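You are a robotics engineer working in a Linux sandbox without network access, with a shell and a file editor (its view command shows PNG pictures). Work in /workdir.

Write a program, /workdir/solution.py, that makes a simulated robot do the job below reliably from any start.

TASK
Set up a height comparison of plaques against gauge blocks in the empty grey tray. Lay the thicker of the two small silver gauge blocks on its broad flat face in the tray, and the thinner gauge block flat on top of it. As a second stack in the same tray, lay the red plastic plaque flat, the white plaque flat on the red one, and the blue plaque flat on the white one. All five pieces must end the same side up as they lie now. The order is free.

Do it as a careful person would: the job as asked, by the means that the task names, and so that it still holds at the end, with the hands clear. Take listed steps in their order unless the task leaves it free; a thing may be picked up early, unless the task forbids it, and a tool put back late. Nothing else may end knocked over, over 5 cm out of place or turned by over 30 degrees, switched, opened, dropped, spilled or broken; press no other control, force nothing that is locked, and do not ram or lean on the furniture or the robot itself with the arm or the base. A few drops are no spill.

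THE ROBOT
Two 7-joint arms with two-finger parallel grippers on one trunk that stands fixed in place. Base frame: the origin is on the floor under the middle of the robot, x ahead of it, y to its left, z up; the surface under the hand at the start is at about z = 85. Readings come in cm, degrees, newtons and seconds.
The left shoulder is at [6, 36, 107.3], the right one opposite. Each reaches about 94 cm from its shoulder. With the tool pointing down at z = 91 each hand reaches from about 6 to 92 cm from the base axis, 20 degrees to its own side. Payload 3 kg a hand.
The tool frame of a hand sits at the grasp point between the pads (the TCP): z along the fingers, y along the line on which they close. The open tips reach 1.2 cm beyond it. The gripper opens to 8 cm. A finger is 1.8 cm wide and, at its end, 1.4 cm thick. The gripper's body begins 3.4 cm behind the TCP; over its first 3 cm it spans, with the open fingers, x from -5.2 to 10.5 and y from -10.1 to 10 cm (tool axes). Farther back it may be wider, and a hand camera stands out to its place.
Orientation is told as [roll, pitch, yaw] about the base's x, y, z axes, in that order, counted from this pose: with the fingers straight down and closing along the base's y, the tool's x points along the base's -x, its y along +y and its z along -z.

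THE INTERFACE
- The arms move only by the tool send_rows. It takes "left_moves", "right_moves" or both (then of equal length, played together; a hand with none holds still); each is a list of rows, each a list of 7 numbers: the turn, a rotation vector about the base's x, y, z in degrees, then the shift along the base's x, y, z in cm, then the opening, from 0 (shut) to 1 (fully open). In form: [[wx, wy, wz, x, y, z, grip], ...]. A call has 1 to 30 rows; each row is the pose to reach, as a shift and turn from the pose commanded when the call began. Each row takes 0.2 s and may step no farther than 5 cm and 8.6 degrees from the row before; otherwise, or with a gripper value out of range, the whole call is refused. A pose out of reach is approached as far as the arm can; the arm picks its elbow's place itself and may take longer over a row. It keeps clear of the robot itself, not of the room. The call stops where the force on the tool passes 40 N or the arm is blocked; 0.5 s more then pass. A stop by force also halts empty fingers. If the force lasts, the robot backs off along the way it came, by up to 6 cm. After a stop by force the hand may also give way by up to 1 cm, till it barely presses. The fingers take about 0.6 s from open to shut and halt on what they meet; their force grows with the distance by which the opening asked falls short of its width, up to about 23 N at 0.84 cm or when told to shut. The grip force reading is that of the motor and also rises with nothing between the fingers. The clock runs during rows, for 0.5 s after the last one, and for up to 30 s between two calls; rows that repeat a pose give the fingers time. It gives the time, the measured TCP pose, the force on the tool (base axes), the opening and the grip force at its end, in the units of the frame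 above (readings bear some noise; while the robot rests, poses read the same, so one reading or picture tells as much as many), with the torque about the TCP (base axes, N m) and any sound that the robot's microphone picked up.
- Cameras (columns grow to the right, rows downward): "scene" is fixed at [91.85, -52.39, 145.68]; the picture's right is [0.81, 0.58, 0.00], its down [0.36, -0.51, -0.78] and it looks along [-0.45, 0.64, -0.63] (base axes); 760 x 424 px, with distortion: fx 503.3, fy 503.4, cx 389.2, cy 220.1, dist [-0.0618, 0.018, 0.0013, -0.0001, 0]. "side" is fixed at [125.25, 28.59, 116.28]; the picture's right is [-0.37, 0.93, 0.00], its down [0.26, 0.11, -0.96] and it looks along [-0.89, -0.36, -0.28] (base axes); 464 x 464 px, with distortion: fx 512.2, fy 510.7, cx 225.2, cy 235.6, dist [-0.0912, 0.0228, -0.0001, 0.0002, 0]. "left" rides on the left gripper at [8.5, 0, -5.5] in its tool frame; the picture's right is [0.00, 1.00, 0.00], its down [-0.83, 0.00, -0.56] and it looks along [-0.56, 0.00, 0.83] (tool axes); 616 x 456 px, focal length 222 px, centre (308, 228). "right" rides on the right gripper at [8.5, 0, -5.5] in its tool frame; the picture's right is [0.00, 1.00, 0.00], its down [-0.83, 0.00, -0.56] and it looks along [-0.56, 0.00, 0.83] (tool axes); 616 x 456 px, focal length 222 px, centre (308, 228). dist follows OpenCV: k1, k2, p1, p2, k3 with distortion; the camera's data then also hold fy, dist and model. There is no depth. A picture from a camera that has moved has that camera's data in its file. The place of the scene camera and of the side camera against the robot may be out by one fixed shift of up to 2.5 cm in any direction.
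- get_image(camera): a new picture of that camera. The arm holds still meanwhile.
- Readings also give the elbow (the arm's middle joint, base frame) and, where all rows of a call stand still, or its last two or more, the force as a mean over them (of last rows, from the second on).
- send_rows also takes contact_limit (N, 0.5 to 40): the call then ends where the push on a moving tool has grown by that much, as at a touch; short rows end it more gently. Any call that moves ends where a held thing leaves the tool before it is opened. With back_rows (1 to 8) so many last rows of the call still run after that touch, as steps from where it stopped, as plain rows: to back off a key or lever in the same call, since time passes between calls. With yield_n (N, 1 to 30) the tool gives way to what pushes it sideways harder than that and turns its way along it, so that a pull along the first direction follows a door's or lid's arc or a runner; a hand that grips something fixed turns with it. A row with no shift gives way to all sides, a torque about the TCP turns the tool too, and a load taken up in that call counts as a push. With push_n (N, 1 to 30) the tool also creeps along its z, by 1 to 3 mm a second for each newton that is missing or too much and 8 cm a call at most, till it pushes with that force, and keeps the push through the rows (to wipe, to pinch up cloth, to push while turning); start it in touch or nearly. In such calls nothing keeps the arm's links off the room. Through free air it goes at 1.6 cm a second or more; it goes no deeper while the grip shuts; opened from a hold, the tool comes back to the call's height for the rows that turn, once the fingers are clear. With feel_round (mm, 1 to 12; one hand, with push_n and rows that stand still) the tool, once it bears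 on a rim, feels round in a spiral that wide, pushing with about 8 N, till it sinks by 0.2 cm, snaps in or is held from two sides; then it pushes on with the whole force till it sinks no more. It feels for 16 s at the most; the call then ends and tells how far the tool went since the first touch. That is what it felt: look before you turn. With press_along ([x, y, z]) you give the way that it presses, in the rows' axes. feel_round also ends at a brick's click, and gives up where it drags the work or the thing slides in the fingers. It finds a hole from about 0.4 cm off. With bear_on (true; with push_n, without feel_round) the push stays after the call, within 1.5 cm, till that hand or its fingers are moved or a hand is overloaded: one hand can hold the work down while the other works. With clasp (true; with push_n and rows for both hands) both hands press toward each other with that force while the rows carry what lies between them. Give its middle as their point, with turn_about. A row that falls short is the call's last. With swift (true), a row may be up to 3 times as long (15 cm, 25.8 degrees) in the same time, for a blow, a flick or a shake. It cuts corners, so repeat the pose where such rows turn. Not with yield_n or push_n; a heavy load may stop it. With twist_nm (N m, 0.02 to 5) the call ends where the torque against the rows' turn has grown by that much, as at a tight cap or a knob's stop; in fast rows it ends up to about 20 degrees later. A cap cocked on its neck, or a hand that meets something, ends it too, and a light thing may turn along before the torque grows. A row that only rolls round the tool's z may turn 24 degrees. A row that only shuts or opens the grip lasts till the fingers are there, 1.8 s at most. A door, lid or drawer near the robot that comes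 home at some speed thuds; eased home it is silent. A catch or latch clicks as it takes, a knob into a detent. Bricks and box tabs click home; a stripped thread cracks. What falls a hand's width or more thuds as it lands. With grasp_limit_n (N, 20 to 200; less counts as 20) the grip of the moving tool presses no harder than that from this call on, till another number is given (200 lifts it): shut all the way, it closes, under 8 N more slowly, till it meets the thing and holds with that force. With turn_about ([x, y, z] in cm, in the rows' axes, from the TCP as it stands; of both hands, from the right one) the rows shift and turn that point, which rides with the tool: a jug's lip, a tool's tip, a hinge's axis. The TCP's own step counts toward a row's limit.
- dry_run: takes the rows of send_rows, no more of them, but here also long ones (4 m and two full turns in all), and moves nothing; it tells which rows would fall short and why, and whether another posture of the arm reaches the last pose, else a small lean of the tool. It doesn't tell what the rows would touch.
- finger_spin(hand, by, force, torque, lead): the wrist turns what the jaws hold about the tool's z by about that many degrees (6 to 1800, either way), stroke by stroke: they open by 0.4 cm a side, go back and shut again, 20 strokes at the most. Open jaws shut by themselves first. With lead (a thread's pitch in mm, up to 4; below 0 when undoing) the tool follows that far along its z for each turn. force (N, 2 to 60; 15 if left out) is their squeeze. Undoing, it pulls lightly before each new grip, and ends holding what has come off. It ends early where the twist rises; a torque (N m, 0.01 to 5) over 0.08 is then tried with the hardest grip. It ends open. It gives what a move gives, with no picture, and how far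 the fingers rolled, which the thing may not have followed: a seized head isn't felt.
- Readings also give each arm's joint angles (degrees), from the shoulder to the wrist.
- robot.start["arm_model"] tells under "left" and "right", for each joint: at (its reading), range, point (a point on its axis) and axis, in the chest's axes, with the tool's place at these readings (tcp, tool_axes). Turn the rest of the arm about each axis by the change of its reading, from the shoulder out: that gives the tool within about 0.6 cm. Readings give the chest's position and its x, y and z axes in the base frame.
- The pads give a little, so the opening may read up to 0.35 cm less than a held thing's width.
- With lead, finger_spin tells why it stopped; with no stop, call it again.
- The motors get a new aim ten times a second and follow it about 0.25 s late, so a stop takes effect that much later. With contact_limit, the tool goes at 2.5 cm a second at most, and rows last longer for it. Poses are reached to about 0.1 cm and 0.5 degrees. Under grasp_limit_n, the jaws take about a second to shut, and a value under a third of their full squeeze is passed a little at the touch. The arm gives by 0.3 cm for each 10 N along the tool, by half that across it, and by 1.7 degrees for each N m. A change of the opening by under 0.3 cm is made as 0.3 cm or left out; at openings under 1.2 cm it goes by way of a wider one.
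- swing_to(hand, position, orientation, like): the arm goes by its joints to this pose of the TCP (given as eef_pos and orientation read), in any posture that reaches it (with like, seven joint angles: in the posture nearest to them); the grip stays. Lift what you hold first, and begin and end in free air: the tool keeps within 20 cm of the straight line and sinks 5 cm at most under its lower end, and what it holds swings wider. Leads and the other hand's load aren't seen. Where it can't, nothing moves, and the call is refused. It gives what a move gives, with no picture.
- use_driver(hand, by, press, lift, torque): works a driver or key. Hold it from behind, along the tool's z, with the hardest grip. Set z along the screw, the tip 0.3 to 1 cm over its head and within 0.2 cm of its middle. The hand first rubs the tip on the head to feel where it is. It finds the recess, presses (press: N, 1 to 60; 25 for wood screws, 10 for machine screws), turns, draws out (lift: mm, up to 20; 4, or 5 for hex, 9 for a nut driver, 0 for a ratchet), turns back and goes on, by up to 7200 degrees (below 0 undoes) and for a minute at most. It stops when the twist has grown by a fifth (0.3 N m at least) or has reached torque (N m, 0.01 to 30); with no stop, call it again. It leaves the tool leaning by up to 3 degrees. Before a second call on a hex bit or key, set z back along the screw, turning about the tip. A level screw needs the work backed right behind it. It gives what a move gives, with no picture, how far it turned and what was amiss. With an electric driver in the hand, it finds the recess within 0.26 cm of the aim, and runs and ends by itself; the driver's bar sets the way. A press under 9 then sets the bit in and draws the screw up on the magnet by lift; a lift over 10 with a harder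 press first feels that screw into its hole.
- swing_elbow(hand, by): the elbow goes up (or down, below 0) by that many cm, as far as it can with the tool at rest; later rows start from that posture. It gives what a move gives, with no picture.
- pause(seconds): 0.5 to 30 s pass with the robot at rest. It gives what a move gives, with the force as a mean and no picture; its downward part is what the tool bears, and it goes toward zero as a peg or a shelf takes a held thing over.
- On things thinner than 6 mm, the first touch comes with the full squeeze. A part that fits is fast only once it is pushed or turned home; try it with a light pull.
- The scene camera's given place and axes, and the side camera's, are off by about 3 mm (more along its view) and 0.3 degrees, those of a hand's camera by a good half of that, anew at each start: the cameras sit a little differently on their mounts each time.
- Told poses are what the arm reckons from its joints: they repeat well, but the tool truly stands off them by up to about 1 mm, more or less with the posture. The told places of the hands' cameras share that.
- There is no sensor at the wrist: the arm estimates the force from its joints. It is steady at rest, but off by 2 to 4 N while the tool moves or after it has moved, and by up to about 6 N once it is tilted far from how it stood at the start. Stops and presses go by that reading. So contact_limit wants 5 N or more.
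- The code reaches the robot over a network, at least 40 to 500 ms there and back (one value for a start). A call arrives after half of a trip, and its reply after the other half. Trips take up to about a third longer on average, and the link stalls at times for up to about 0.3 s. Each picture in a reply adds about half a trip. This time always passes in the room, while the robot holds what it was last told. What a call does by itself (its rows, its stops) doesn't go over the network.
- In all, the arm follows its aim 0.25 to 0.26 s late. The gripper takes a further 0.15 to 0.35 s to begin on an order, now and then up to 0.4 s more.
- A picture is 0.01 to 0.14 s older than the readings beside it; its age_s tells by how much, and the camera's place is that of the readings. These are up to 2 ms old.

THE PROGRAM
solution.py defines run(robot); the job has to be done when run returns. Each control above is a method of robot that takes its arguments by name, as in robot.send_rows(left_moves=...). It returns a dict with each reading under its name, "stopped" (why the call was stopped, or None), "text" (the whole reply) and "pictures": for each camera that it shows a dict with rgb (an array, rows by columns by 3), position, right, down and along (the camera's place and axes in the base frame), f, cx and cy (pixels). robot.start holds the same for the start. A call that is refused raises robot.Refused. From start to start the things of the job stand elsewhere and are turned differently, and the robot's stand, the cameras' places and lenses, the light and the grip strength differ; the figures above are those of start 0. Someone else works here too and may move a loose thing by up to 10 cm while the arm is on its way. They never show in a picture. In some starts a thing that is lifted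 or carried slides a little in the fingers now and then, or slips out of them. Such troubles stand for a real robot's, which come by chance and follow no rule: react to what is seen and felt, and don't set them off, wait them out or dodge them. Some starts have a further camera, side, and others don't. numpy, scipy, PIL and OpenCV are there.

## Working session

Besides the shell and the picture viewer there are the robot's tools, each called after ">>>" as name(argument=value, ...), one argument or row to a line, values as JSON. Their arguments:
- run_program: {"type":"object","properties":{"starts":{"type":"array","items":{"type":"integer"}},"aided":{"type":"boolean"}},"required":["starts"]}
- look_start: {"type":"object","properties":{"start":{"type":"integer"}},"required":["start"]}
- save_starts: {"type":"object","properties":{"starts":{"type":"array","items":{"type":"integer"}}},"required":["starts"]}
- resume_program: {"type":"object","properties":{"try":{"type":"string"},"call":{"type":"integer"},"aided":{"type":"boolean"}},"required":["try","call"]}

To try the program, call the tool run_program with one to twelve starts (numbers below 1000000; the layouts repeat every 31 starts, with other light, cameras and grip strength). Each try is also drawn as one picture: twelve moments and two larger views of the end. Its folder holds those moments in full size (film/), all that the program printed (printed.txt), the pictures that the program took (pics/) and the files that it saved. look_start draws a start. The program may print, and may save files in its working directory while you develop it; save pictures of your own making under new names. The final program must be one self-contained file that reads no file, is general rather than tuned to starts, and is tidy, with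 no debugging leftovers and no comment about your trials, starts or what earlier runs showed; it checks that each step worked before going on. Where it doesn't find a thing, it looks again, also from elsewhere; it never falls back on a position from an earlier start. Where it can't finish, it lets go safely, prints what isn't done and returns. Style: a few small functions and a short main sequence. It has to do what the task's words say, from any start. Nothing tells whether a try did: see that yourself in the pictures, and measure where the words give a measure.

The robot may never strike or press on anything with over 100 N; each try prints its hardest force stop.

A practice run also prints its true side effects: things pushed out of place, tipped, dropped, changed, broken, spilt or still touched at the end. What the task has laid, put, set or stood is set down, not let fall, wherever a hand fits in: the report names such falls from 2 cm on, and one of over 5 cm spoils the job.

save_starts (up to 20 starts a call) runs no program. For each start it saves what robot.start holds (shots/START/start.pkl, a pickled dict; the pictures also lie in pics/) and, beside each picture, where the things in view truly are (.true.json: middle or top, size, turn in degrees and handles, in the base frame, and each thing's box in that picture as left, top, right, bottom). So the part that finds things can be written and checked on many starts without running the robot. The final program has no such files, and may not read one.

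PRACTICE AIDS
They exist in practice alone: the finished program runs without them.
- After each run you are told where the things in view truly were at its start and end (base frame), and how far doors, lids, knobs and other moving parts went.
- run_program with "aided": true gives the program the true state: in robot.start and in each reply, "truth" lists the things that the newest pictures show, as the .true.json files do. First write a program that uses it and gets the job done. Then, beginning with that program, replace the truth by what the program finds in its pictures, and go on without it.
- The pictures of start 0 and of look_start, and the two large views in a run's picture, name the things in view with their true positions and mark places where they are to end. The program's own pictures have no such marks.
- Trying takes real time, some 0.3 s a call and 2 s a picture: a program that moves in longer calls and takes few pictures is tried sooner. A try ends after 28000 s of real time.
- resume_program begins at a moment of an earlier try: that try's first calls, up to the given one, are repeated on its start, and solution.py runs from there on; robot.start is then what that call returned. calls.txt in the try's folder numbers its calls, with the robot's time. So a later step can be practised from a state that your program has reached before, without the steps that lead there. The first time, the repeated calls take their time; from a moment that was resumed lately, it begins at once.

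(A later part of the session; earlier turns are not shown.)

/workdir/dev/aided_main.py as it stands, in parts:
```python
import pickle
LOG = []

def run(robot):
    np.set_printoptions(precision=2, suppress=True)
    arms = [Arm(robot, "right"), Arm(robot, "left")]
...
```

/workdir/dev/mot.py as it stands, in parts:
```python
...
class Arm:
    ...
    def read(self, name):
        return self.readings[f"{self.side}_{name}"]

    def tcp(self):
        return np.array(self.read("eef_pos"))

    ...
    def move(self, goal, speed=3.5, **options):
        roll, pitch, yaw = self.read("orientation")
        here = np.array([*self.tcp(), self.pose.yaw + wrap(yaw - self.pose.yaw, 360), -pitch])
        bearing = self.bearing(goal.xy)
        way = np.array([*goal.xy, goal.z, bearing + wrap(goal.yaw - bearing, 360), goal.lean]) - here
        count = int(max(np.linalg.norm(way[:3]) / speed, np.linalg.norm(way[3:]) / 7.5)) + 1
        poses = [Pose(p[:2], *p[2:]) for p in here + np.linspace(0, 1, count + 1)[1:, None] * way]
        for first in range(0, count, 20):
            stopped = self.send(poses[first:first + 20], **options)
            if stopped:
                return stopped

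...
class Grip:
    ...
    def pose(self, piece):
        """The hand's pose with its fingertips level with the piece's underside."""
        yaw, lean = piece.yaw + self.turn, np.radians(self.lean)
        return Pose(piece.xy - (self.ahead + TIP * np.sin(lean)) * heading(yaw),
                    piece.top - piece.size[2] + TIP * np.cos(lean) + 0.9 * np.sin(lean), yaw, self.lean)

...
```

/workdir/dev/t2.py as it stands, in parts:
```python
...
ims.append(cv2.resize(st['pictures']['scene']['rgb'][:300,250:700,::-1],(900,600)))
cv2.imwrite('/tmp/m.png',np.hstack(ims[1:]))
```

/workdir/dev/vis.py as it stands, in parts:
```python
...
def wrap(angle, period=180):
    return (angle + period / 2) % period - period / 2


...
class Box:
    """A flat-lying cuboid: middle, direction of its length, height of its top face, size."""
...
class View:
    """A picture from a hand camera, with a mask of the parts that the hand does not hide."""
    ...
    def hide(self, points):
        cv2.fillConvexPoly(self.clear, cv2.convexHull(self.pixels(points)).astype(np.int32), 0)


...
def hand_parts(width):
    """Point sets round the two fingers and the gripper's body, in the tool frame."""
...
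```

>>> run_program(
  starts=[0,20],
  aided=true,
)

```text
start 0: the program crashed; ended at 32 s after 23 calls; force stops 0; side effects: none; picture: runs/004_start0/film.png
truly, at the start (base frame, cm): gauge block middle [55.0, 0.4, 85.5], turned 26.0 degrees; tested sample tray top [76.4, -8.2, 85.4], turned 172.0 degrees; gauge block middle [53.1, -10.3, 85.2], turned 125.0 degrees; test plaque middle [63.7, -23.0, 85.2], turned -72.0 degrees; test plaque middle [77.2, 10.8, 85.2], turned 3.0 degrees; test plaque middle [66.0, 14.1, 85.2], turned -90.0 degrees; thickness gauge zero button middle [75.1, 38.4, 97.6], slid to -0.0 (shut 0.0, open 0.3); thickness gauge spindle middle [77.0, 40.0, 100.7], slid to -0.0 (shut 0.0, open 3.5); white door switch plunger middle [74.0, -23.8, 88.7], slid to -0.0 (shut 0.0, open 0.8); grey door switch plunger middle [74.1, -29.5, 88.7], slid to -0.0 (shut 0.0, open 0.8); door switch middle [74.0, -23.8, 86.7], turned -95.0 degrees; black door switch plunger middle [73.4, -36.1, 88.7], slid to -0.0 (shut 0.0, open 0.8); door switch middle [74.1, -29.5, 86.7], turned -85.0 degrees; door switch middle [73.4, -36.1, 86.7], turned -91.0 degrees; sample tray middle [77.0, -29.9, 86.1], turned -90.0 degrees; second white door switch plunger middle [80.7, -23.9, 88.7], slid to -0.0 (shut 0.0, open 0.8)
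truly, at the end (base frame, cm): gauge block middle [69.5, -3.3, 85.9], turned -90.0 degrees; tested sample tray top [76.3, -8.2, 85.4], turned 172.0 degrees; gauge block middle [53.1, -10.3, 85.2], turned 125.0 degrees; test plaque middle [63.7, -23.0, 85.2], turned -72.0 degrees; test plaque middle [77.2, 10.8, 85.2], turned 3.0 degrees; test plaque middle [66.0, 14.1, 85.2], turned -90.0 degrees; sample tray middle [76.3, -8.2, 86.1], turned 172.0 degrees; white door switch plunger middle [74.0, -23.8, 88.7], slid to -0.0 (shut 0.0, open 0.8); door switch middle [74.0, -23.8, 86.7], turned -95.0 degrees; second white door switch plunger middle [80.7, -23.9, 88.7], slid to -0.0 (shut 0.0, open 0.8); door switch middle [80.7, -23.9, 86.7], turned -88.0 degrees; grey door switch plunger middle [74.1, -29.5, 88.7], slid to -0.0 (shut 0.0, open 0.8); door switch middle [74.1, -29.5, 86.7], turned -85.0 degrees; sample tray middle [77.0, -29.9, 86.1], turned -90.0 degrees; second grey door switch plunger middle [80.4, -29.7, 88.7], slid to -0.0 (shut 0.0, open 0.8); door switch middle [80.4, -29.7, 86.7], turned -98.0 degrees
truly, parts that move: thickness gauge zero button slides from 0 (shut) to 3 (open) mm: -0 at the start, -0 to -0 on the way, -0 at the end; thickness gauge spindle slides from 0 (shut) to 35 (open) mm: -0 at the start, -0 to -0 on the way, -0 at the end; white door switch plunger slides from 0 (shut) to 8 (open) mm: -0 at the start, -0 to -0 on the way, -0 at the end; grey door switch plunger slides from 0 (shut) to 8 (open) mm: -0 at the start, -0 to -0 on the way, -0 at the end; black door switch plunger slides from 0 (shut) to 8 (open) mm: -0 at the start, -0 to -0 on the way, -0 at the end; second white door switch plunger slides from 0 (shut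) to 8 (open) mm: -0 at the start, -0 to -0 on the way, -0 at the end; abrader power switch turns from -7 (shut) to 7 (open) degrees: -7 at the start, -7 to -7 on the way, -7 at the end; abrader rubs dial turns from 0 (shut) to 70 (open) degrees: -0 at the start, -0 to -0 on the way, -0 at the end
   2.6 right survey [ 49.99 -22.   105.  ] [-0.1, 0.1, 0.1] [-0.4, 0.6, -0.3] 8.01 
   5.1 right survey [ 49.98   6.02 104.99] [-0.2, 0.0, 0.0] [-0.2, -0.3, 1.3] 8.01 
   6.9 right survey [ 66.07   7.98 105.04] [0.0, 0.1, 0.1] [-1.2, 0.9, 0.7] 8.01 
   9.3 right survey [ 69.05 -18.02 104.98] [0.5, -0.2, -0.2] [-1.4, 0.4, 0.1] 8.01 
PLAN thick right 0.0 Grip(turn=0, ahead=0.0, lean=0) Box(xy=array([69.48, -3.19]), yaw=352.0, top=86.4, size=(3.5, 2.0, 1.0)) True
  12.0 right hover [54.93  0.43 95.17] [-0.4, 0.0, 25.9] [-1.0, 0.5, 0.3] 3.56 
  13.4 right near [55.03  0.37 90.89] [0.2, 0.0, 25.8] [-1.4, 0.4, 0.6] 3.56 
  17.4 right touch [54.96  0.44 86.3 ] [0.1, 0.1, 26.3] [-0.6, -0.1, 1.6] 3.56 stopped in row 15 (right hand): the force on the tool changed by as mu True err [-0.04  0.04  0.03]
  18.7 right shut [54.96  0.44 86.31] [0.2, 0.1, 26.3] [-0.5, 0.0, 1.1] 1.93 
  20.1 right lifted [55.    0.34 90.77] [-0.3, 0.0, 26.2] [-0.2, 0.4, -1.0] 1.93 
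  22.3 right carried [69.47 -3.06 90.76] [0.1, 0.1, -8.2] [-2.1, 1.0, -1.3] 1.93 
   held [ 0.02 -0.01] 0.0 -0.35999999999999943
  26.3 right laid [69.5  -3.26 86.68] [0.0, 0.0, -8.1] [-2.9, -0.2, 3.5] 1.93 stopped in row 14 (right hand): the force on the tool changed by as mu True err [ 0.02 -0.07  0.01]
Traceback (most recent call last):
  File "solution.py", line 375, in run
    arm.move(replace(p2, z=CARRY), 1.5); say(arm, 'left'); look(arm, 'laid', name)
    ~~~~~~~~^^^^^^^^^^^^^^^^^^^^^^^^^^^
  File "solution.py", line 215, in move
    stopped = self.send(poses[first:first + 20], **options)
  File "solution.py", line 202, in send
    self.readings = self.robot.send_rows(**{f"{self.side}_moves": np.array(rows).tolist()}, **options)
                    ~~~~~~~~~~~~~~~~~~~~^^^^^^^^^^^^^^^^^^^^^^^^^^^^^^^^^^^^^^^^^^^^^^^^^^^^^^^^^^^^^^
Refused: row 1 steps farther than a row can; nothing moved

start 20: the program crashed; ended at 31 s after 19 calls; force stops 0; side effects: block is still touched; picture: runs/004_start20/film.png
truly, at the start (base frame, cm): gauge block middle [68.9, 8.7, 85.5], turned 98.0 degrees; tested sample tray top [83.4, -1.3, 85.4], turned 101.0 degrees; gauge block middle [56.3, 0.3, 85.2], turned 103.0 degrees; test plaque middle [54.6, -19.9, 85.2], turned -28.0 degrees; test plaque middle [83.2, 16.4, 85.2], turned 99.0 degrees; test plaque middle [76.1, 16.2, 85.2], turned -85.0 degrees; white door switch plunger middle [79.0, -20.9, 88.7], slid to -0.0 (shut 0.0, open 0.8); thickness gauge zero button middle [80.1, 48.4, 97.6], slid to -0.0 (shut 0.0, open 0.3); grey door switch plunger middle [79.1, -26.6, 88.7], slid to -0.0 (shut 0.0, open 0.8); door switch middle [79.0, -20.9, 86.7], turned -95.0 degrees; lamp module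 middle [89.0, 30.0, 86.1], turned -90.0 degrees; door switch middle [79.1, -26.6, 86.7], turned -85.0 degrees; thickness gauge spindle middle [82.0, 50.0, 100.7], slid to -0.0 (shut 0.0, open 3.5); black door switch plunger middle [78.4, -33.2, 88.7], slid to -0.0 (shut 0.0, open 0.8); sample tray middle [83.4, -1.3, 86.1], turned 101.0 degrees; thickness gauge on button middle [80.1, 51.6, 97.6], slid to -0.0 (shut 0.0, open 0.3)
truly, at the end (base frame, cm): gauge block middle [68.8, 9.7, 87.9], turned -87.0 degrees; tested sample tray top [83.4, -1.3, 85.4], turned 101.0 degrees; gauge block middle [56.3, 0.3, 85.2], turned 103.0 degrees; test plaque middle [54.6, -19.9, 85.2], turned -28.0 degrees; test plaque middle [83.2, 16.4, 85.2], turned 99.0 degrees; test plaque middle [76.1, 16.2, 85.2], turned -85.0 degrees; sample tray middle [83.4, -1.3, 86.1], turned 101.0 degrees; island bench switches drawer middle [60.8, -8.6, 68.9], slid to 0.0 (shut 0.0, open 42.0); lamp module middle [89.0, 30.0, 86.1], turned -90.0 degrees; white door switch plunger middle [79.0, -20.9, 88.7], slid to -0.0 (shut 0.0, open 0.8); door switch middle [79.0, -20.9, 86.7], turned -95.0 degrees; door switch middle [85.7, -21.0, 86.7], turned -88.0 degrees; life tester preset dial middle [53.9, -66.2, 108.5], turned to 0.0 degrees (shut 0.0, open 120.0); grey door switch plunger middle [79.1, -26.6, 88.7], slid to -0.0 (shut 0.0, open 0.8); door switch middle [79.1, -26.6, 86.7], turned -85.0 degrees; sample tray middle [82.0, -27.0, 86.1], turned -90.0 degrees
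truly, parts that move: white door switch plunger slides from 0 (shut) to 8 (open) mm: -0 at the start, -0 to -0 on the way, -0 at the end; thickness gauge zero button slides from 0 (shut) to 3 (open) mm: -0 at the start, -0 to -0 on the way, -0 at the end; grey door switch plunger slides from 0 (shut) to 8 (open) mm: -0 at the start, -0 to -0 on the way, -0 at the end; thickness gauge spindle slides from 0 (shut) to 35 (open) mm: -0 at the start, -0 to -0 on the way, -0 at the end; black door switch plunger slides from 0 (shut) to 8 (open) mm: -0 at the start, -0 to -0 on the way, -0 at the end; thickness gauge on button slides from 0 (shut) to 3 (open) mm: -0 at the start, -0 to -0 on the way, -0 at the end; second white door switch plunger slides from 0 (shut) to 8 (open) mm: -0 at the start, -0 to -0 on the way, -0 at the end; second grey door switch plunger slides from 0 (shut) to 8 (open) mm: -0 at the start, -0 to -0 on the way, -0 at the end
   3.2 right survey [ 49.96 -22.   105.06] [0.1, -0.1, 0.0] [0.0, 0.8, 2.7] 7.99 
   5.6 right survey [ 50.06   6.05 104.91] [-0.2, 0.0, -0.1] [0.1, -0.2, 2.1] 7.99 
   7.5 right survey [ 65.97   8.01 105.06] [0.1, 0.1, 0.1] [-1.3, -1.2, 1.9] 7.99 
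   9.7 right survey [ 68.92 -18.04 104.97] [0.1, 0.0, 0.2] [-0.4, 0.5, 2.2] 7.99 
PLAN thick left 0.5 Grip(turn=180, ahead=0.525, lean=0) Box(xy=array([77.6,  4.7]), yaw=191.0, top=86.4, size=(3.5, 2.0, 1.0)) True
  16.7 left hover [68.8  9.2 95.4] [0.2, 0.2, -82.2] [-1.2, 0.6, -0.2] 3.58 
  18.1 left near [68.86  9.29 90.69] [-0.1, -0.1, -82.0] [0.4, 0.7, 1.2] 3.58 
  22.4 left touch [68.86  9.16 86.25] [-0.1, -0.1, -82.0] [1.1, 0.2, 0.2] 3.58 stopped in row 16 (left hand): the force on the tool changed by as muc True err [ 0.03 -0.06 -0.02]
  23.8 left shut [68.86  9.16 86.25] [-0.1, -0.1, -82.0] [1.3, 0.2, -0.2] 1.94 
Traceback (most recent call last):
  File "solution.py", line 362, in run
    arm.move(replace(pose, z=CARRY), 1.5); say(arm, 'lifted'); look(arm, 'lifted', name)
    ~~~~~~~~^^^^^^^^^^^^^^^^^^^^^^^^^^^^^
  File "solution.py", line 215, in move
    stopped = self.send(poses[first:first + 20], **options)
  File "solution.py", line 202, in send
    self.readings = self.robot.send_rows(**{f"{self.side}_moves": np.array(rows).tolist()}, **options)
                    ~~~~~~~~~~~~~~~~~~~~^^^^^^^^^^^^^^^^^^^^^^^^^^^^^^^^^^^^^^^^^^^^^^^^^^^^^^^^^^^^^^
Refused: row 1 steps farther than a row can; nothing moved
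```

```bash
cd /workdir/dev && python3 - <<'E'
s=open('mot.py').read()
s=s.replace('''        here = np.array([*self.tcp(), self.pose.yaw + wrap(yaw - self.pose.yaw, 360), -pitch])
        bearing = self.bearing(goal.xy)
''','''        bearing = self.bearing(goal.xy)
        here = np.array([*self.tcp(), bearing + wrap(yaw - bearing, 360), -pitch])
''')
open('mot.py','w').write(s)
s=open('aided_main.py').read()
s=s.replace("LOG = []","LOG = []\nOUT = open('log.txt', 'w', buffering=1)\nimport builtins\ndef print(*a): builtins.print(*a, file=OUT)")
open('aided_main.py','w').write(s)
E
cat vis.py mot.py aided_main.py > ../solution.py
```

```text
(no output)
```

>>> run_program(
  starts=[0,20,5,21],
  aided=true,
)

```text
start 0: the program ran to its end; ended at 182 s after 121 calls; force stops 0; side effects: none; picture: runs/005_start0/film.png
truly, at the start (base frame, cm): gauge block middle [55.0, 0.4, 85.5], turned 26.0 degrees; tested sample tray top [76.4, -8.2, 85.4], turned 172.0 degrees; gauge block middle [53.1, -10.3, 85.2], turned 125.0 degrees; test plaque middle [63.7, -23.0, 85.2], turned -72.0 degrees; test plaque middle [77.2, 10.8, 85.2], turned 3.0 degrees; test plaque middle [66.0, 14.1, 85.2], turned -90.0 degrees; thickness gauge zero button middle [75.1, 38.4, 97.6], slid to -0.0 (shut 0.0, open 0.3); thickness gauge spindle middle [77.0, 40.0, 100.7], slid to -0.0 (shut 0.0, open 3.5); white door switch plunger middle [74.0, -23.8, 88.7], slid to -0.0 (shut 0.0, open 0.8); grey door switch plunger middle [74.1, -29.5, 88.7], slid to -0.0 (shut 0.0, open 0.8); door switch middle [74.0, -23.8, 86.7], turned -95.0 degrees; black door switch plunger middle [73.4, -36.1, 88.7], slid to -0.0 (shut 0.0, open 0.8); door switch middle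 [74.1, -29.5, 86.7], turned -85.0 degrees; door switch middle [73.4, -36.1, 86.7], turned -91.0 degrees; sample tray middle [77.0, -29.9, 86.1], turned -90.0 degrees; second white door switch plunger middle [80.7, -23.9, 88.7], slid to -0.0 (shut 0.0, open 0.8)
truly, at the end (base frame, cm): gauge block middle [69.5, -3.2, 85.9], turned -8.0 degrees; tested sample tray top [76.5, -8.2, 85.4], turned 172.0 degrees; gauge block middle [69.5, -3.3, 86.6], turned -8.0 degrees; test plaque middle [81.8, -11.7, 85.6], turned -8.0 degrees; test plaque middle [81.7, -11.8, 86.1], turned -7.0 degrees; test plaque middle [81.7, -11.7, 86.6], turned 173.0 degrees; white door switch plunger middle [74.0, -23.8, 88.7], slid to -0.0 (shut 0.0, open 0.8); door switch middle [74.0, -23.8, 86.7], turned -95.0 degrees; grey door switch plunger middle [74.1, -29.5, 88.7], slid to -0.0 (shut 0.0, open 0.8); second white door switch plunger middle [80.7, -23.9, 88.7], slid to -0.0 (shut 0.0, open 0.8); door switch middle [74.1, -29.5, 86.7], turned -85.0 degrees; door switch middle [80.7, -23.9, 86.7], turned -88.0 degrees; second grey door switch plunger middle [80.4, -29.7, 88.7], slid to -0.0 (shut 0.0, open 0.8); sample tray middle [76.5, -8.2, 86.1], turned 172.0 degrees; sample tray middle [77.0, -29.9, 86.1], turned -90.0 degrees; door switch middle [80.4, -29.7, 86.7], turned -98.0 degrees
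truly, parts that move: thickness gauge zero button slides from 0 (shut) to 3 (open) mm: -0 at the start, -0 to -0 on the way, -0 at the end; thickness gauge spindle slides from 0 (shut) to 35 (open) mm: -0 at the start, -0 to -0 on the way, -0 at the end; white door switch plunger slides from 0 (shut) to 8 (open) mm: -0 at the start, -0 to -0 on the way, -0 at the end; grey door switch plunger slides from 0 (shut) to 8 (open) mm: -0 at the start, -0 to -0 on the way, -0 at the end; black door switch plunger slides from 0 (shut) to 8 (open) mm: -0 at the start, -0 to -0 on the way, -0 at the end; second white door switch plunger slides from 0 (shut) to 8 (open) mm: -0 at the start, -0 to -0 on the way, -0 at the end; abrader power switch turns from -7 (shut) to 7 (open) degrees: -7 at the start, -7 to -7 on the way, -7 at the end; abrader rubs dial turns from 0 (shut) to 70 (open) degrees: -0 at the start, -0 to -0 on the way, -0 at the end

start 20: the program ran to its end; ended at 213 s after 132 calls; force stops 0; side effects: none; picture: runs/005_start20/film.png
truly, at the start (base frame, cm): gauge block middle [68.9, 8.7, 85.5], turned 98.0 degrees; tested sample tray top [83.4, -1.3, 85.4], turned 101.0 degrees; gauge block middle [56.3, 0.3, 85.2], turned 103.0 degrees; test plaque middle [54.6, -19.9, 85.2], turned -28.0 degrees; test plaque middle [83.2, 16.4, 85.2], turned 99.0 degrees; test plaque middle [76.1, 16.2, 85.2], turned -85.0 degrees; white door switch plunger middle [79.0, -20.9, 88.7], slid to -0.0 (shut 0.0, open 0.8); thickness gauge zero button middle [80.1, 48.4, 97.6], slid to -0.0 (shut 0.0, open 0.3); grey door switch plunger middle [79.1, -26.6, 88.7], slid to -0.0 (shut 0.0, open 0.8); door switch middle [79.0, -20.9,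 86.7], turned -95.0 degrees; lamp module middle [89.0, 30.0, 86.1], turned -90.0 degrees; door switch middle [79.1, -26.6, 86.7], turned -85.0 degrees; thickness gauge spindle middle [82.0, 50.0, 100.7], slid to -0.0 (shut 0.0, open 3.5); black door switch plunger middle [78.4, -33.2, 88.7], slid to -0.0 (shut 0.0, open 0.8); sample tray middle [83.4, -1.3, 86.1], turned 101.0 degrees; thickness gauge on button middle [80.1, 51.6, 97.6], slid to -0.0 (shut 0.0, open 0.3)
truly, at the end (base frame, cm): gauge block middle [77.5, 4.8, 85.9], turned -169.0 degrees; tested sample tray top [83.3, -1.0, 85.4], turned 100.0 degrees; gauge block middle [77.4, 4.8, 86.6], turned -169.0 degrees; test plaque middle [81.6, -7.2, 85.6], turned 9.0 degrees; test plaque middle [81.6, -7.1, 86.1], turned -171.0 degrees; test plaque middle [81.6, -7.0, 86.6], turned 9.0 degrees; white door switch plunger middle [79.0, -20.9, 88.7], slid to -0.0 (shut 0.0, open 0.8); door switch middle [79.0, -20.9, 86.7], turned -95.0 degrees; grey door switch plunger middle [79.1, -26.6, 88.7], slid to -0.0 (shut 0.0, open 0.8); door switch middle [79.1, -26.6, 86.7], turned -85.0 degrees; second white door switch plunger middle [85.7, -21.0, 88.7], slid to -0.0 (shut 0.0, open 0.8); black door switch plunger middle [78.4, -33.2, 88.7], slid to -0.0 (shut 0.0, open 0.8); second grey door switch plunger middle [85.4, -26.8, 88.7], slid to -0.0 (shut 0.0, open 0.8); door switch middle [85.7, -21.0, 86.7], turned -88.0 degrees; sample tray middle [82.0, -27.0, 86.1], turned -90.0 degrees; door switch middle [78.4, -33.2, 86.7], turned -91.0 degrees
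truly, parts that move: white door switch plunger slides from 0 (shut) to 8 (open) mm: -0 at the start, -0 to -0 on the way, -0 at the end; thickness gauge zero button slides from 0 (shut) to 3 (open) mm: -0 at the start, -0 to -0 on the way, -0 at the end; grey door switch plunger slides from 0 (shut) to 8 (open) mm: -0 at the start, -0 to -0 on the way, -0 at the end; thickness gauge spindle slides from 0 (shut) to 35 (open) mm: -0 at the start, -0 to -0 on the way, -0 at the end; black door switch plunger slides from 0 (shut) to 8 (open) mm: -0 at the start, -0 to -0 on the way, -0 at the end; thickness gauge on button slides from 0 (shut) to 3 (open) mm: -0 at the start, -0 to -0 on the way, -0 at the end; second white door switch plunger slides from 0 (shut) to 8 (open) mm: -0 at the start, -0 to -0 on the way, -0 at the end; second grey door switch plunger slides from 0 (shut) to 8 (open) mm: -0 at the start, -0 to -0 on the way, -0 at the end

start 5: the program ran to its end; ended at 181 s after 114 calls; force stops 0; side effects: none; picture: runs/005_start5/film.png
truly, at the start (base frame, cm): gauge block middle [65.0, -2.3, 85.5], turned -5.0 degrees; tested sample tray top [82.0, -15.7, 85.4], turned -88.0 degrees; gauge block middle [64.5, -11.2, 85.2], turned 77.0 degrees; test plaque middle [57.2, -22.7, 85.2], turned 45.0 degrees; test plaque middle [79.4, 15.2, 85.2], turned -97.0 degrees; test plaque middle [67.4, 7.2, 85.2], turned 34.0 degrees; thickness gauge zero button middle [80.1, 38.4, 97.6], slid to -0.0 (shut 0.0, open 0.3); thickness gauge spindle middle [82.0, 40.0, 100.7], slid to -0.0 (shut 0.0, open 3.5); thickness gauge on button middle [80.1, 41.6, 97.6], slid to -0.0 (shut 0.0, open 0.3); white door switch plunger middle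 [79.0, -34.6, 88.7], slid to -0.0 (shut 0.0, open 0.8); grey door switch plunger middle [79.1, -40.3, 88.7], slid to -0.0 (shut 0.0, open 0.8); lamp module middle [89.0, 16.3, 86.1], turned -90.0 degrees; door switch middle [79.0, -34.6, 86.7], turned -95.0 degrees; door switch middle [79.1, -40.3, 86.7], turned -85.0 degrees; black door switch plunger middle [78.4, -46.9, 88.7], slid to -0.0 (shut 0.0, open 0.8); thickness gauge middle [85.0, 40.0, 93.7], turned -90.0 degrees
truly, at the end (base frame, cm): gauge block middle [78.4, -23.2, 85.9], turned -88.0 degrees; tested sample tray top [82.0, -15.5, 85.4], turned -88.0 degrees; gauge block middle [78.4, -23.2, 86.6], turned -88.0 degrees; test plaque middle [79.0, -9.9, 85.6], turned 1.0 degrees; test plaque middle [79.0, -10.0, 86.1], turned 2.0 degrees; test plaque middle [79.0, -10.0, 86.6], turned 2.0 degrees; sample tray middle [82.0, -15.5, 86.1], turned -88.0 degrees; white door switch plunger middle [79.0, -34.6, 88.7], slid to -0.0 (shut 0.0, open 0.8); door switch middle [79.0, -34.6, 86.7], turned -95.0 degrees; second white door switch plunger middle [85.7, -34.7, 88.7], slid to -0.0 (shut 0.0, open 0.8); grey door switch plunger middle [79.1, -40.3, 88.7], slid to -0.0 (shut 0.0, open 0.8); door switch middle [85.7, -34.7, 86.7], turned -88.0 degrees; door switch middle [79.1, -40.3, 86.7], turned -85.0 degrees; second grey door switch plunger middle [85.4, -40.5, 88.7], slid to -0.0 (shut 0.0, open 0.8); sample tray middle [82.0, -40.7, 86.1], turned -90.0 degrees; door switch middle [85.4, -40.5, 86.7], turned -98.0 degrees
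truly, parts that move: thickness gauge zero button slides from 0 (shut) to 3 (open) mm: -0 at the start, -0 to -0 on the way, -0 at the end; thickness gauge spindle slides from 0 (shut) to 35 (open) mm: -0 at the start, -0 to -0 on the way, -0 at the end; thickness gauge on button slides from 0 (shut) to 3 (open) mm: -0 at the start, -0 to -0 on the way, -0 at the end; white door switch plunger slides from 0 (shut) to 8 (open) mm: -0 at the start, -0 to -0 on the way, -0 at the end; grey door switch plunger slides from 0 (shut) to 8 (open) mm: -0 at the start, -0 to -0 on the way, -0 at the end; black door switch plunger slides from 0 (shut) to 8 (open) mm: -0 at the start, -0 to -0 on the way, -0 at the end; abrader power switch turns from -7 (shut) to 7 (open) degrees: -7 at the start, -7 to -7 on the way, -7 at the end; second white door switch plunger slides from 0 (shut) to 8 (open) mm: -0 at the start, -0 to -0 on the way, -0 at the end

start 21: the program ran to its end; ended at 164 s after 112 calls; force stops 0; side effects: none; picture: runs/005_start21/film.png
truly, at the start (base frame, cm): gauge block middle [57.8, -11.0, 85.5], turned 0.0 degrees; tested sample tray top [77.3, -13.0, 85.4], turned -17.0 degrees; gauge block middle [57.7, -19.9, 85.2], turned -75.0 degrees; test plaque middle [62.1, -32.8, 85.2], turned 82.0 degrees; test plaque middle [74.3, 13.3, 85.2], turned 51.0 degrees; test plaque middle [65.5, 10.4, 85.2], turned -2.0 degrees; white door switch plunger middle [74.0, -33.6, 88.7], slid to -0.0 (shut 0.0, open 0.8); door switch middle [74.0, -33.6, 86.7], turned -95.0 degrees; grey door switch plunger middle [74.1, -39.3, 88.7], slid to -0.0 (shut 0.0, open 0.8); thickness gauge zero button middle [75.1, 38.4, 97.6], slid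 to -0.0 (shut 0.0, open 0.3); thickness gauge spindle middle [77.0, 40.0, 100.7], slid to -0.0 (shut 0.0, open 3.5); door switch middle [74.1, -39.3, 86.7], turned -85.0 degrees; black door switch plunger middle [73.4, -45.9, 88.7], slid to -0.0 (shut 0.0, open 0.8); thickness gauge on button middle [75.1, 41.6, 97.6], slid to -0.0 (shut 0.0, open 0.3); second white door switch plunger middle [80.7, -33.7, 88.7], slid to -0.0 (shut 0.0, open 0.8); lamp module middle [84.0, 17.3, 86.1], turned -90.0 degrees
truly, at the end (base frame, cm): gauge block middle [69.0, -14.5, 85.9], turned -16.0 degrees; tested sample tray top [77.5, -12.6, 85.4], turned -16.0 degrees; gauge block middle [69.0, -14.5, 86.6], turned -16.0 degrees; test plaque middle [82.3, -16.9, 85.6], turned -17.0 degrees; test plaque middle [82.3, -16.9, 86.1], turned -17.0 degrees; test plaque middle [82.3, -16.9, 86.6], turned -17.0 degrees; sample tray middle [77.5, -12.6, 86.1], turned -16.0 degrees; white door switch plunger middle [74.0, -33.6, 88.7], slid to -0.0 (shut 0.0, open 0.8); door switch middle [74.0, -33.6, 86.7], turned -95.0 degrees; second white door switch plunger middle [80.7, -33.7, 88.7], slid to -0.0 (shut 0.0, open 0.8); door switch middle [80.7, -33.7, 86.7], turned -88.0 degrees; grey door switch plunger middle [74.1, -39.3, 88.7], slid to -0.0 (shut 0.0, open 0.8); door switch middle [74.1, -39.3, 86.7], turned -85.0 degrees; second grey door switch plunger middle [80.4, -39.5, 88.7], slid to -0.0 (shut 0.0, open 0.8); sample tray middle [77.0, -39.7, 86.1], turned -90.0 degrees; door switch middle [80.4, -39.5, 86.7], turned -98.0 degrees
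truly, parts that move: white door switch plunger slides from 0 (shut) to 8 (open) mm: -0 at the start, -0 to -0 on the way, -0 at the end; grey door switch plunger slides from 0 (shut) to 8 (open) mm: -0 at the start, -0 to -0 on the way, -0 at the end; thickness gauge zero button slides from 0 (shut) to 3 (open) mm: -0 at the start, -0 to -0 on the way, -0 at the end; thickness gauge spindle slides from 0 (shut) to 35 (open) mm: -0 at the start, -0 to -0 on the way, -0 at the end; black door switch plunger slides from 0 (shut) to 8 (open) mm: -0 at the start, -0 to -0 on the way, -0 at the end; thickness gauge on button slides from 0 (shut) to 3 (open) mm: -0 at the start, -0 to -0 on the way, -0 at the end; second white door switch plunger slides from 0 (shut) to 8 (open) mm: -0 at the start, -0 to -0 on the way, -0 at the end; abrader power switch turns from -7 (shut) to 7 (open) degrees: -7 at the start, -7 to -7 on the way, -7 at the end
```

```bash
cd /workdir/runs; ls 005_start0; grep -h -v 'survey\|hover\|near\|lifted\| left \[' 005_start20/log.txt | sed 's/stopped in row.*changed by as m[a-z]*//' | cut -c1-170 | head -48; for s in 0 5 21; do echo == $s; grep 'PLAN\|MOVED\|LOST\|held\|   laid' 005_start$s/log.txt | grep -v 'size=zz' | cut -c1-110; done
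```

```text
calls.txt
film
film.png
log.pkl
log.txt
pics
printed.txt
solution.py
PLAN thick left 0.5 Grip(turn=180, ahead=0.525, lean=0) Box(xy=array([77.6,  4.7]), yaw=191.0, top=86.4, size=(3.5, 2.0, 1.0)) True
  22.4 left touch [68.91  9.17 86.24] [0.0, -0.2, -82.0] [0.7, -0.3, 0.7] 3.58  True err [ 0.08 -0.05 -0.03]
  23.7 left shut [68.92  9.18 86.24] [0.0, -0.2, -82.0] [1.3, 0.0, 0.6] 1.94 
  29.0 left carried [77.12  4.55 90.85] [0.0, 0.3, 10.7] [0.0, 0.0, -0.2] 1.94 
   held [-0.1 -0. ] 0.0 -0.25
  33.1 left laid [77.07  4.65 86.64] [-0.2, -0.1, 11.2] [0.8, 0.3, 0.7] 1.94  True err [-0.01  0.05 -0.03]
   laid [-0.1  0.1] 0.0 86.4
PLAN thin left 0.4 Grip(turn=180, ahead=0.525, lean=0) Box(xy=array([77.5,  4.8]), yaw=-169.0, top=86.9, size=(3.5, 2.0, 0.5)) True
  47.6 left touch [56.25  0.77 86.25] [-0.1, 0.1, -76.9] [0.6, 0.4, 1.8] 3.64  True err [ 0.07 -0.04 -0.02]
  49.3 left shut [56.26  0.77 86.25] [-0.1, 0.1, -76.9] [0.9, 0.3, 1.7] 1.91 
  54.3 left carried [77.    4.71 90.73] [0.1, -0.2, 11.2] [1.0, -0.3, 0.4] 1.89 
   held [-0.1  0. ] 0.0 -0.730000000000004
  58.1 left laid [77.    4.7  87.63] [0.0, -0.3, 11.1] [1.4, 0.6, 1.4] 1.89  True err [ 0.02  0.   -0.04]
   laid [-0.1  0. ] 0.0 86.9
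PLAN red right 2.0 Grip(turn=0, ahead=1.9600000000000002, lean=0) Box(xy=array([81.54, -7.35]), yaw=370.0, top=85.9, size=(7.0, 4.5, 0.5)) True
  75.3 right touch [ 52.89 -18.91  86.3 ] [0.0, 0.0, -27.7] [0.2, -0.9, 2.0] 6.1  True err [0.02 0.07 0.03]
  77.2 right shut [ 52.91 -18.91  86.29] [0.1, 0.0, -27.7] [0.3, -0.8, 1.7] 4.39 
  82.4 right carried [79.59 -7.66 90.78] [-0.1, -0.1, 10.1] [-0.3, -2.5, 0.2] 4.39 
   held [-0.04  0.15] -1.0 -0.8799999999999955
  86.2 right laid [79.7  -7.68 86.76] [0.0, -0.1, 10.1] [0.1, -0.1, 2.6] 4.39  True err [0.09 0.01 0.09]
   laid [0.06 0.15] -1.0 85.9
PLAN white left 7.7 Grip(turn=180, ahead=1.05, lean=0) Box(xy=array([60.,  0.]), yaw=180, top=85.5, size=(7.0, 4.5, 0.5)) False
 104.2 left touch [83.02 17.41 86.24] [0.0, 0.0, -81.0] [0.0, 0.5, 0.8] 5.6  True err [-0.02 -0.03 -0.03]
 106.7 left shut [83.03 17.4  86.24] [0.0, -0.1, -81.0] [-1.7, 0.2, 3.1] 4.39 
 111.7 left carried [59.01 -0.   90.79] [0.3, 0.0, 0.0] [0.3, 0.2, -0.5] 4.39 
   held [-0.1  0. ] 0.0 -0.6900000000000119
 115.6 left laid [58.9  -0.12 86.26] [0.2, 0.1, -0.1] [0.4, 1.0, 1.2] 4.39  True err [-0.05 -0.12 -0.01]
   laid [-0.1 -0.1] 0.0 85.5
PLAN white right 2.1 Grip(turn=180, ahead=1.9600000000000002, lean=0) Box(xy=array([81.6, -7.2]), yaw=189.0, top=86.4, size=(7.0, 4.5, 0.5)) True
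 131.9 right touch [57.96  0.   86.35] [0.0, 0.1, 0.4] [-0.5, -1.6, 1.2] 6.1  True err [0.02 0.1  0.08]
 134.1 right shut [57.89 -0.09 86.37] [0.0, 0.1, 0.4] [-0.2, -1.1, 1.0] 4.39 
 138.4 right carried [79.63 -7.52 90.83] [0.2, -0.1, 9.0] [-0.9, -1.5, 0.8] 4.39 
   held [0. 0.] -1.0 -1.0300000000000011
 142.1 right laid [79.67 -7.49 87.3 ] [0.1, 0.0, 9.0] [-0.2, -0.3, 2.3] 4.39  True err [0.01 0.02 0.13]
   laid [0.  0.1] 0.0 86.4
PLAN blue left 5.0 Grip(turn=0, ahead=0.0, lean=0) Box(xy=array([60.,  0.]), yaw=0, top=85.5, size=(7.0, 4.5, 0.5)) False
 160.4 left touch [76.16 16.18 86.25] [0.0, 0.1, -84.9] [0.2, 0.3, 0.8] 6.1  True err [ 0.06 -0.02 -0.02]
 162.2 left shut [76.16 16.16 86.25] [0.0, 0.1, -84.9] [0.2, -0.1, 1.0] 4.39 
 167.3 left carried [60.   -0.   90.73] [0.2, 0.0, -0.3] [0.4, -1.1, 0.2] 4.39 
   held [-0.1  0. ] 0.0 -0.730000000000004
 171.4 left laid [60.03 -0.03 86.26] [-0.2, -0.1, 0.1] [-0.1, -0.1, 1.3] 4.39  True err [ 0.03 -0.03 -0.01]
   laid [-0.1  0. ] 0.0 85.5
PLAN blue right 2.1 Grip(turn=0, ahead=1.9600000000000002, lean=0) Box(xy=array([81.6, -7.1]), yaw=9.0, top=86.9, size=(7.0, 4.5, 0.5)) True
 188.5 right touch [57.94  0.06 86.37] [-0.1, 0.2, 0.0] [-0.6, -1.2, 1.9] 6.08  True err [0.   0.06 0.1 ]
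 190.7 right shut [57.93  0.07 86.37] [-0.1, 0.1, 0.0] [-0.9, -1.0, 1.0] 4.39 
 195.2 right carried [79.71 -7.47 90.7 ] [-0.2, -0.2, 8.9] [0.4, -1.9, 0.9] 4.39 
   held [0.1 0. ] -1.0 -0.7999999999999972
 198.9 right laid [79.69 -7.4  87.78] [0.2, 0.1, 9.3] [0.1, -0.7, 1.7] 4.39  True err [0.03 0.01 0.11]
== 0
PLAN thick right 0.0 Grip(turn=0, ahead=0.0, lean=0) Box(xy=array([69.48, -3.19]), yaw=352.0, top=86.4, size=(
   held [ 0.02 -0.01] 0.0 -0.3199999999999932
   laid [-0.08 -0.11] 0.0 86.4
PLAN thin right 0.0 Grip(turn=0, ahead=0.0, lean=0) Box(xy=array([69.4, -3.3]), yaw=-8.0, top=86.9, size=(3.5,
PLAN thin right 0.0 Grip(turn=0, ahead=0.0, lean=0) Box(xy=array([69.4, -3.3]), yaw=-8.0, top=86.9, size=(3.5,
   held [-0.1  0. ] 0.0 -0.6800000000000068
   laid [ 0.  -0.1] 0.0 86.9
PLAN red right 1.1 Grip(turn=0, ahead=1.9600000000000002, lean=0) Box(xy=array([ 81.76, -11.73]), yaw=352.0, t
   held [-0.06 -0.07] -1.0 -0.8199999999999932
   laid [-0.06  0.03] 0.0 85.9
PLAN white left 5.0 Grip(turn=0, ahead=0.0, lean=0) Box(xy=array([58.,  0.]), yaw=0, top=85.5, size=(7.0, 4.5,
   held [-0.1 -0.1] 0.0 -0.6900000000000119
   laid [ 0.  -0.1] 0.0 85.5
PLAN white right 1.1 Grip(turn=0, ahead=1.9600000000000002, lean=0) Box(xy=array([ 81.7, -11.7]), yaw=-8.0, to
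   held [-0.1  0. ] 1.0 -0.75
   laid [0. 0.] 1.0 86.4
PLAN blue right 1.1 Grip(turn=180, ahead=1.9600000000000002, lean=0) Box(xy=array([ 81.7, -11.7]), yaw=173.0, 
   held [-0.1  0. ] 0.0 -0.8299999999999983
   laid [0. 0.] 0.0 86.9
== 5
PLAN thick right 0.0 Grip(turn=0, ahead=0.0, lean=0) Box(xy=array([ 78.27, -23.38]), yaw=-88.0, top=86.4, size
   held [0.03 0.18] 0.0 -0.14000000000000057
   laid [0.13 0.08] 0.0 86.4
PLAN thin right 0.0 Grip(turn=0, ahead=0.0, lean=0) Box(xy=array([ 78.4, -23.3]), yaw=-88.0, top=86.9, size=(3
   held [ 0.  -0.1] 0.0 -0.6800000000000068
   laid [0. 0.] 0.0 86.9
PLAN red right 0.2 Grip(turn=0, ahead=0.0, lean=0) Box(xy=array([ 79.  , -10.05]), yaw=2.0, top=85.9, size=(7.
   held [-0.   -0.05] 0.0 -0.730000000000004
   laid [-0.    0.05] -1.0 85.9
PLAN white left 5.0 Grip(turn=0, ahead=0.0, lean=0) Box(xy=array([58.,  0.]), yaw=0, top=85.5, size=(7.0, 4.5,
   held [-0.1  0. ] -1.0 -0.7099999999999937
   laid [ 0.  -0.1] 0.0 85.5
PLAN white right 0.2 Grip(turn=0, ahead=0.0, lean=0) Box(xy=array([ 79., -10.]), yaw=1.0, top=86.4, size=(7.0,
   held [-0.1  0. ] 1.0 -0.7000000000000028
   laid [0. 0.] 1.0 86.4
PLAN blue right 0.2 Grip(turn=0, ahead=0.0, lean=0) Box(xy=array([ 79., -10.]), yaw=2.0, top=86.9, size=(7.0, 
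   held [-0.1  0. ] 0.0 -0.6700000000000017
   laid [0. 0.] 0.0 86.9
== 21
PLAN thick right 0.0 Grip(turn=0, ahead=0.0, lean=0) Box(xy=array([ 68.91, -14.62]), yaw=-17.0, top=86.4, size
   held [-0.01  0.02] 0.0 -0.28000000000000114
   laid [-0.01  0.02] 0.0 86.4
PLAN thin right 0.0 Grip(turn=0, ahead=0.0, lean=0) Box(xy=array([ 68.9, -14.6]), yaw=-17.0, top=86.9, size=(3
   held [0.1 0. ] 0.0 -0.7600000000000051
   laid [0.1 0. ] 0.0 86.9
PLAN red right 0.4 Grip(turn=0, ahead=1.05, lean=0) Box(xy=array([ 82.14, -17.23]), yaw=-17.0, top=85.9, size=
   held [0.06 0.03] 0.0 -0.7099999999999937
   laid [0.16 0.23] 0.0 85.9
PLAN white left 5.0 Grip(turn=0, ahead=0.0, lean=0) Box(xy=array([60.,  0.]), yaw=0, top=85.5, size=(7.0, 4.5,
   held [-0.1  0. ] -1.0 -0.7000000000000028
   laid [0.1 0.1] -1.0 85.5
PLAN white right 0.5 Grip(turn=0, ahead=1.05, lean=0) Box(xy=array([ 82.3, -17. ]), yaw=-17.0, top=86.4, size=
   held [-0.1  0.1] 0.0 -0.7999999999999972
   laid [0.  0.1] 0.0 86.4
PLAN blue right 0.5 Grip(turn=0, ahead=1.05, lean=0) Box(xy=array([ 82.3, -16.9]), yaw=-17.0, top=86.9, size=(
   held [ 0.  -0.1] 0.0 -0.7199999999999989
   laid [0. 0.] 0.0 86.9
```

View /workdir/runs/005_start20/film.png

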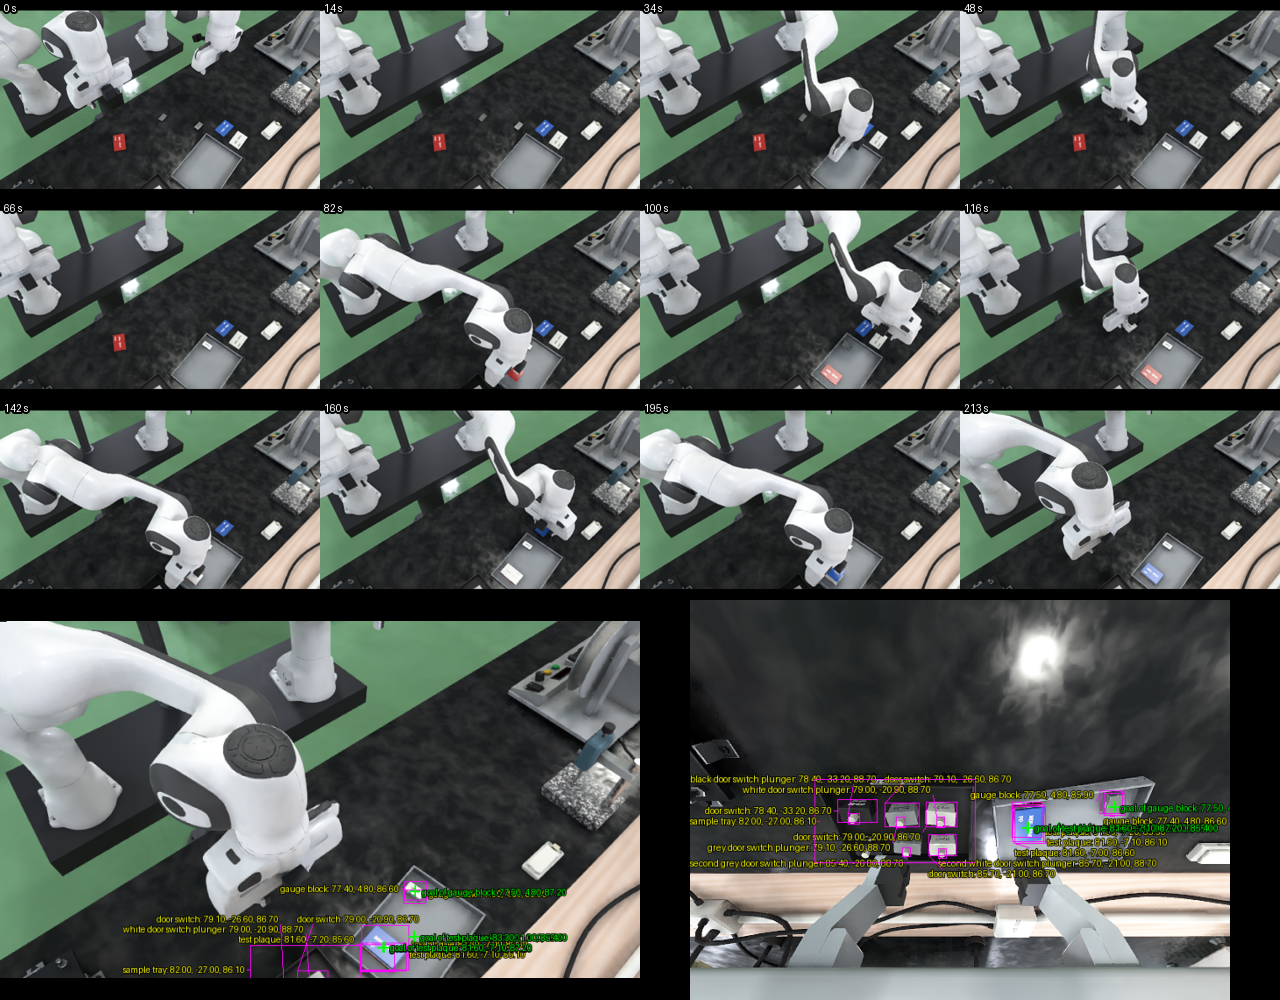

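```bash
cd /workdir/dev && cat > logs.py <<'E'
import pickle,glob
from vis import *
np.set_printoptions(precision=2,suppress=True,linewidth=200)
def load(d):
    L=pickle.load(open(d+'/log.pkl','rb'))
    for l in L:
        l['pic']['rgb']=cv2.imdecode(l['pic']['rgb'],1)
        l['things']={k:Box(**v) for k,v in l['things'].items()}
    return L
def mkview(l):
    v=View(l['pic'])
    R=Rotation.from_euler('xyz',l['ori'],degrees=True).as_matrix()@np.diag([-1,1,-1])
    for p in hand_parts(l['width']): v.hide(p@R.T+l['tcp'])
    return v
def tile(ims,cols,out='/tmp/m.png'):
    while len(ims)%cols: ims.append(ims[0]*0)
    cv2.imwrite(out,np.vstack([np.hstack(ims[i:i+cols]) for i in range(0,len(ims),cols)])[...,::-1])
def label(im,t):
    im=np.ascontiguousarray(im); cv2.putText(im,t,(3,14),0,.5,(255,255,0),1); return im
E
python3 - <<'E'
from logs import *
ims=[]
for s in (0,20,5,21):
    L=load(f'../runs/005_start{s}')
    for tag,name in (('lifted','thick'),('carried','thick'),('laid','thick'),('carried','thin'),('laid2','thin'),('carried','blue')):
        l=[l for l in L if l['tag']==tag and l['name']==name][-1]
        ims.append(label(l['pic']['rgb'][110:410,158:458],f'{s} {tag} {name}'))
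tile(ims,6)
E
```

```text
(no output)
```

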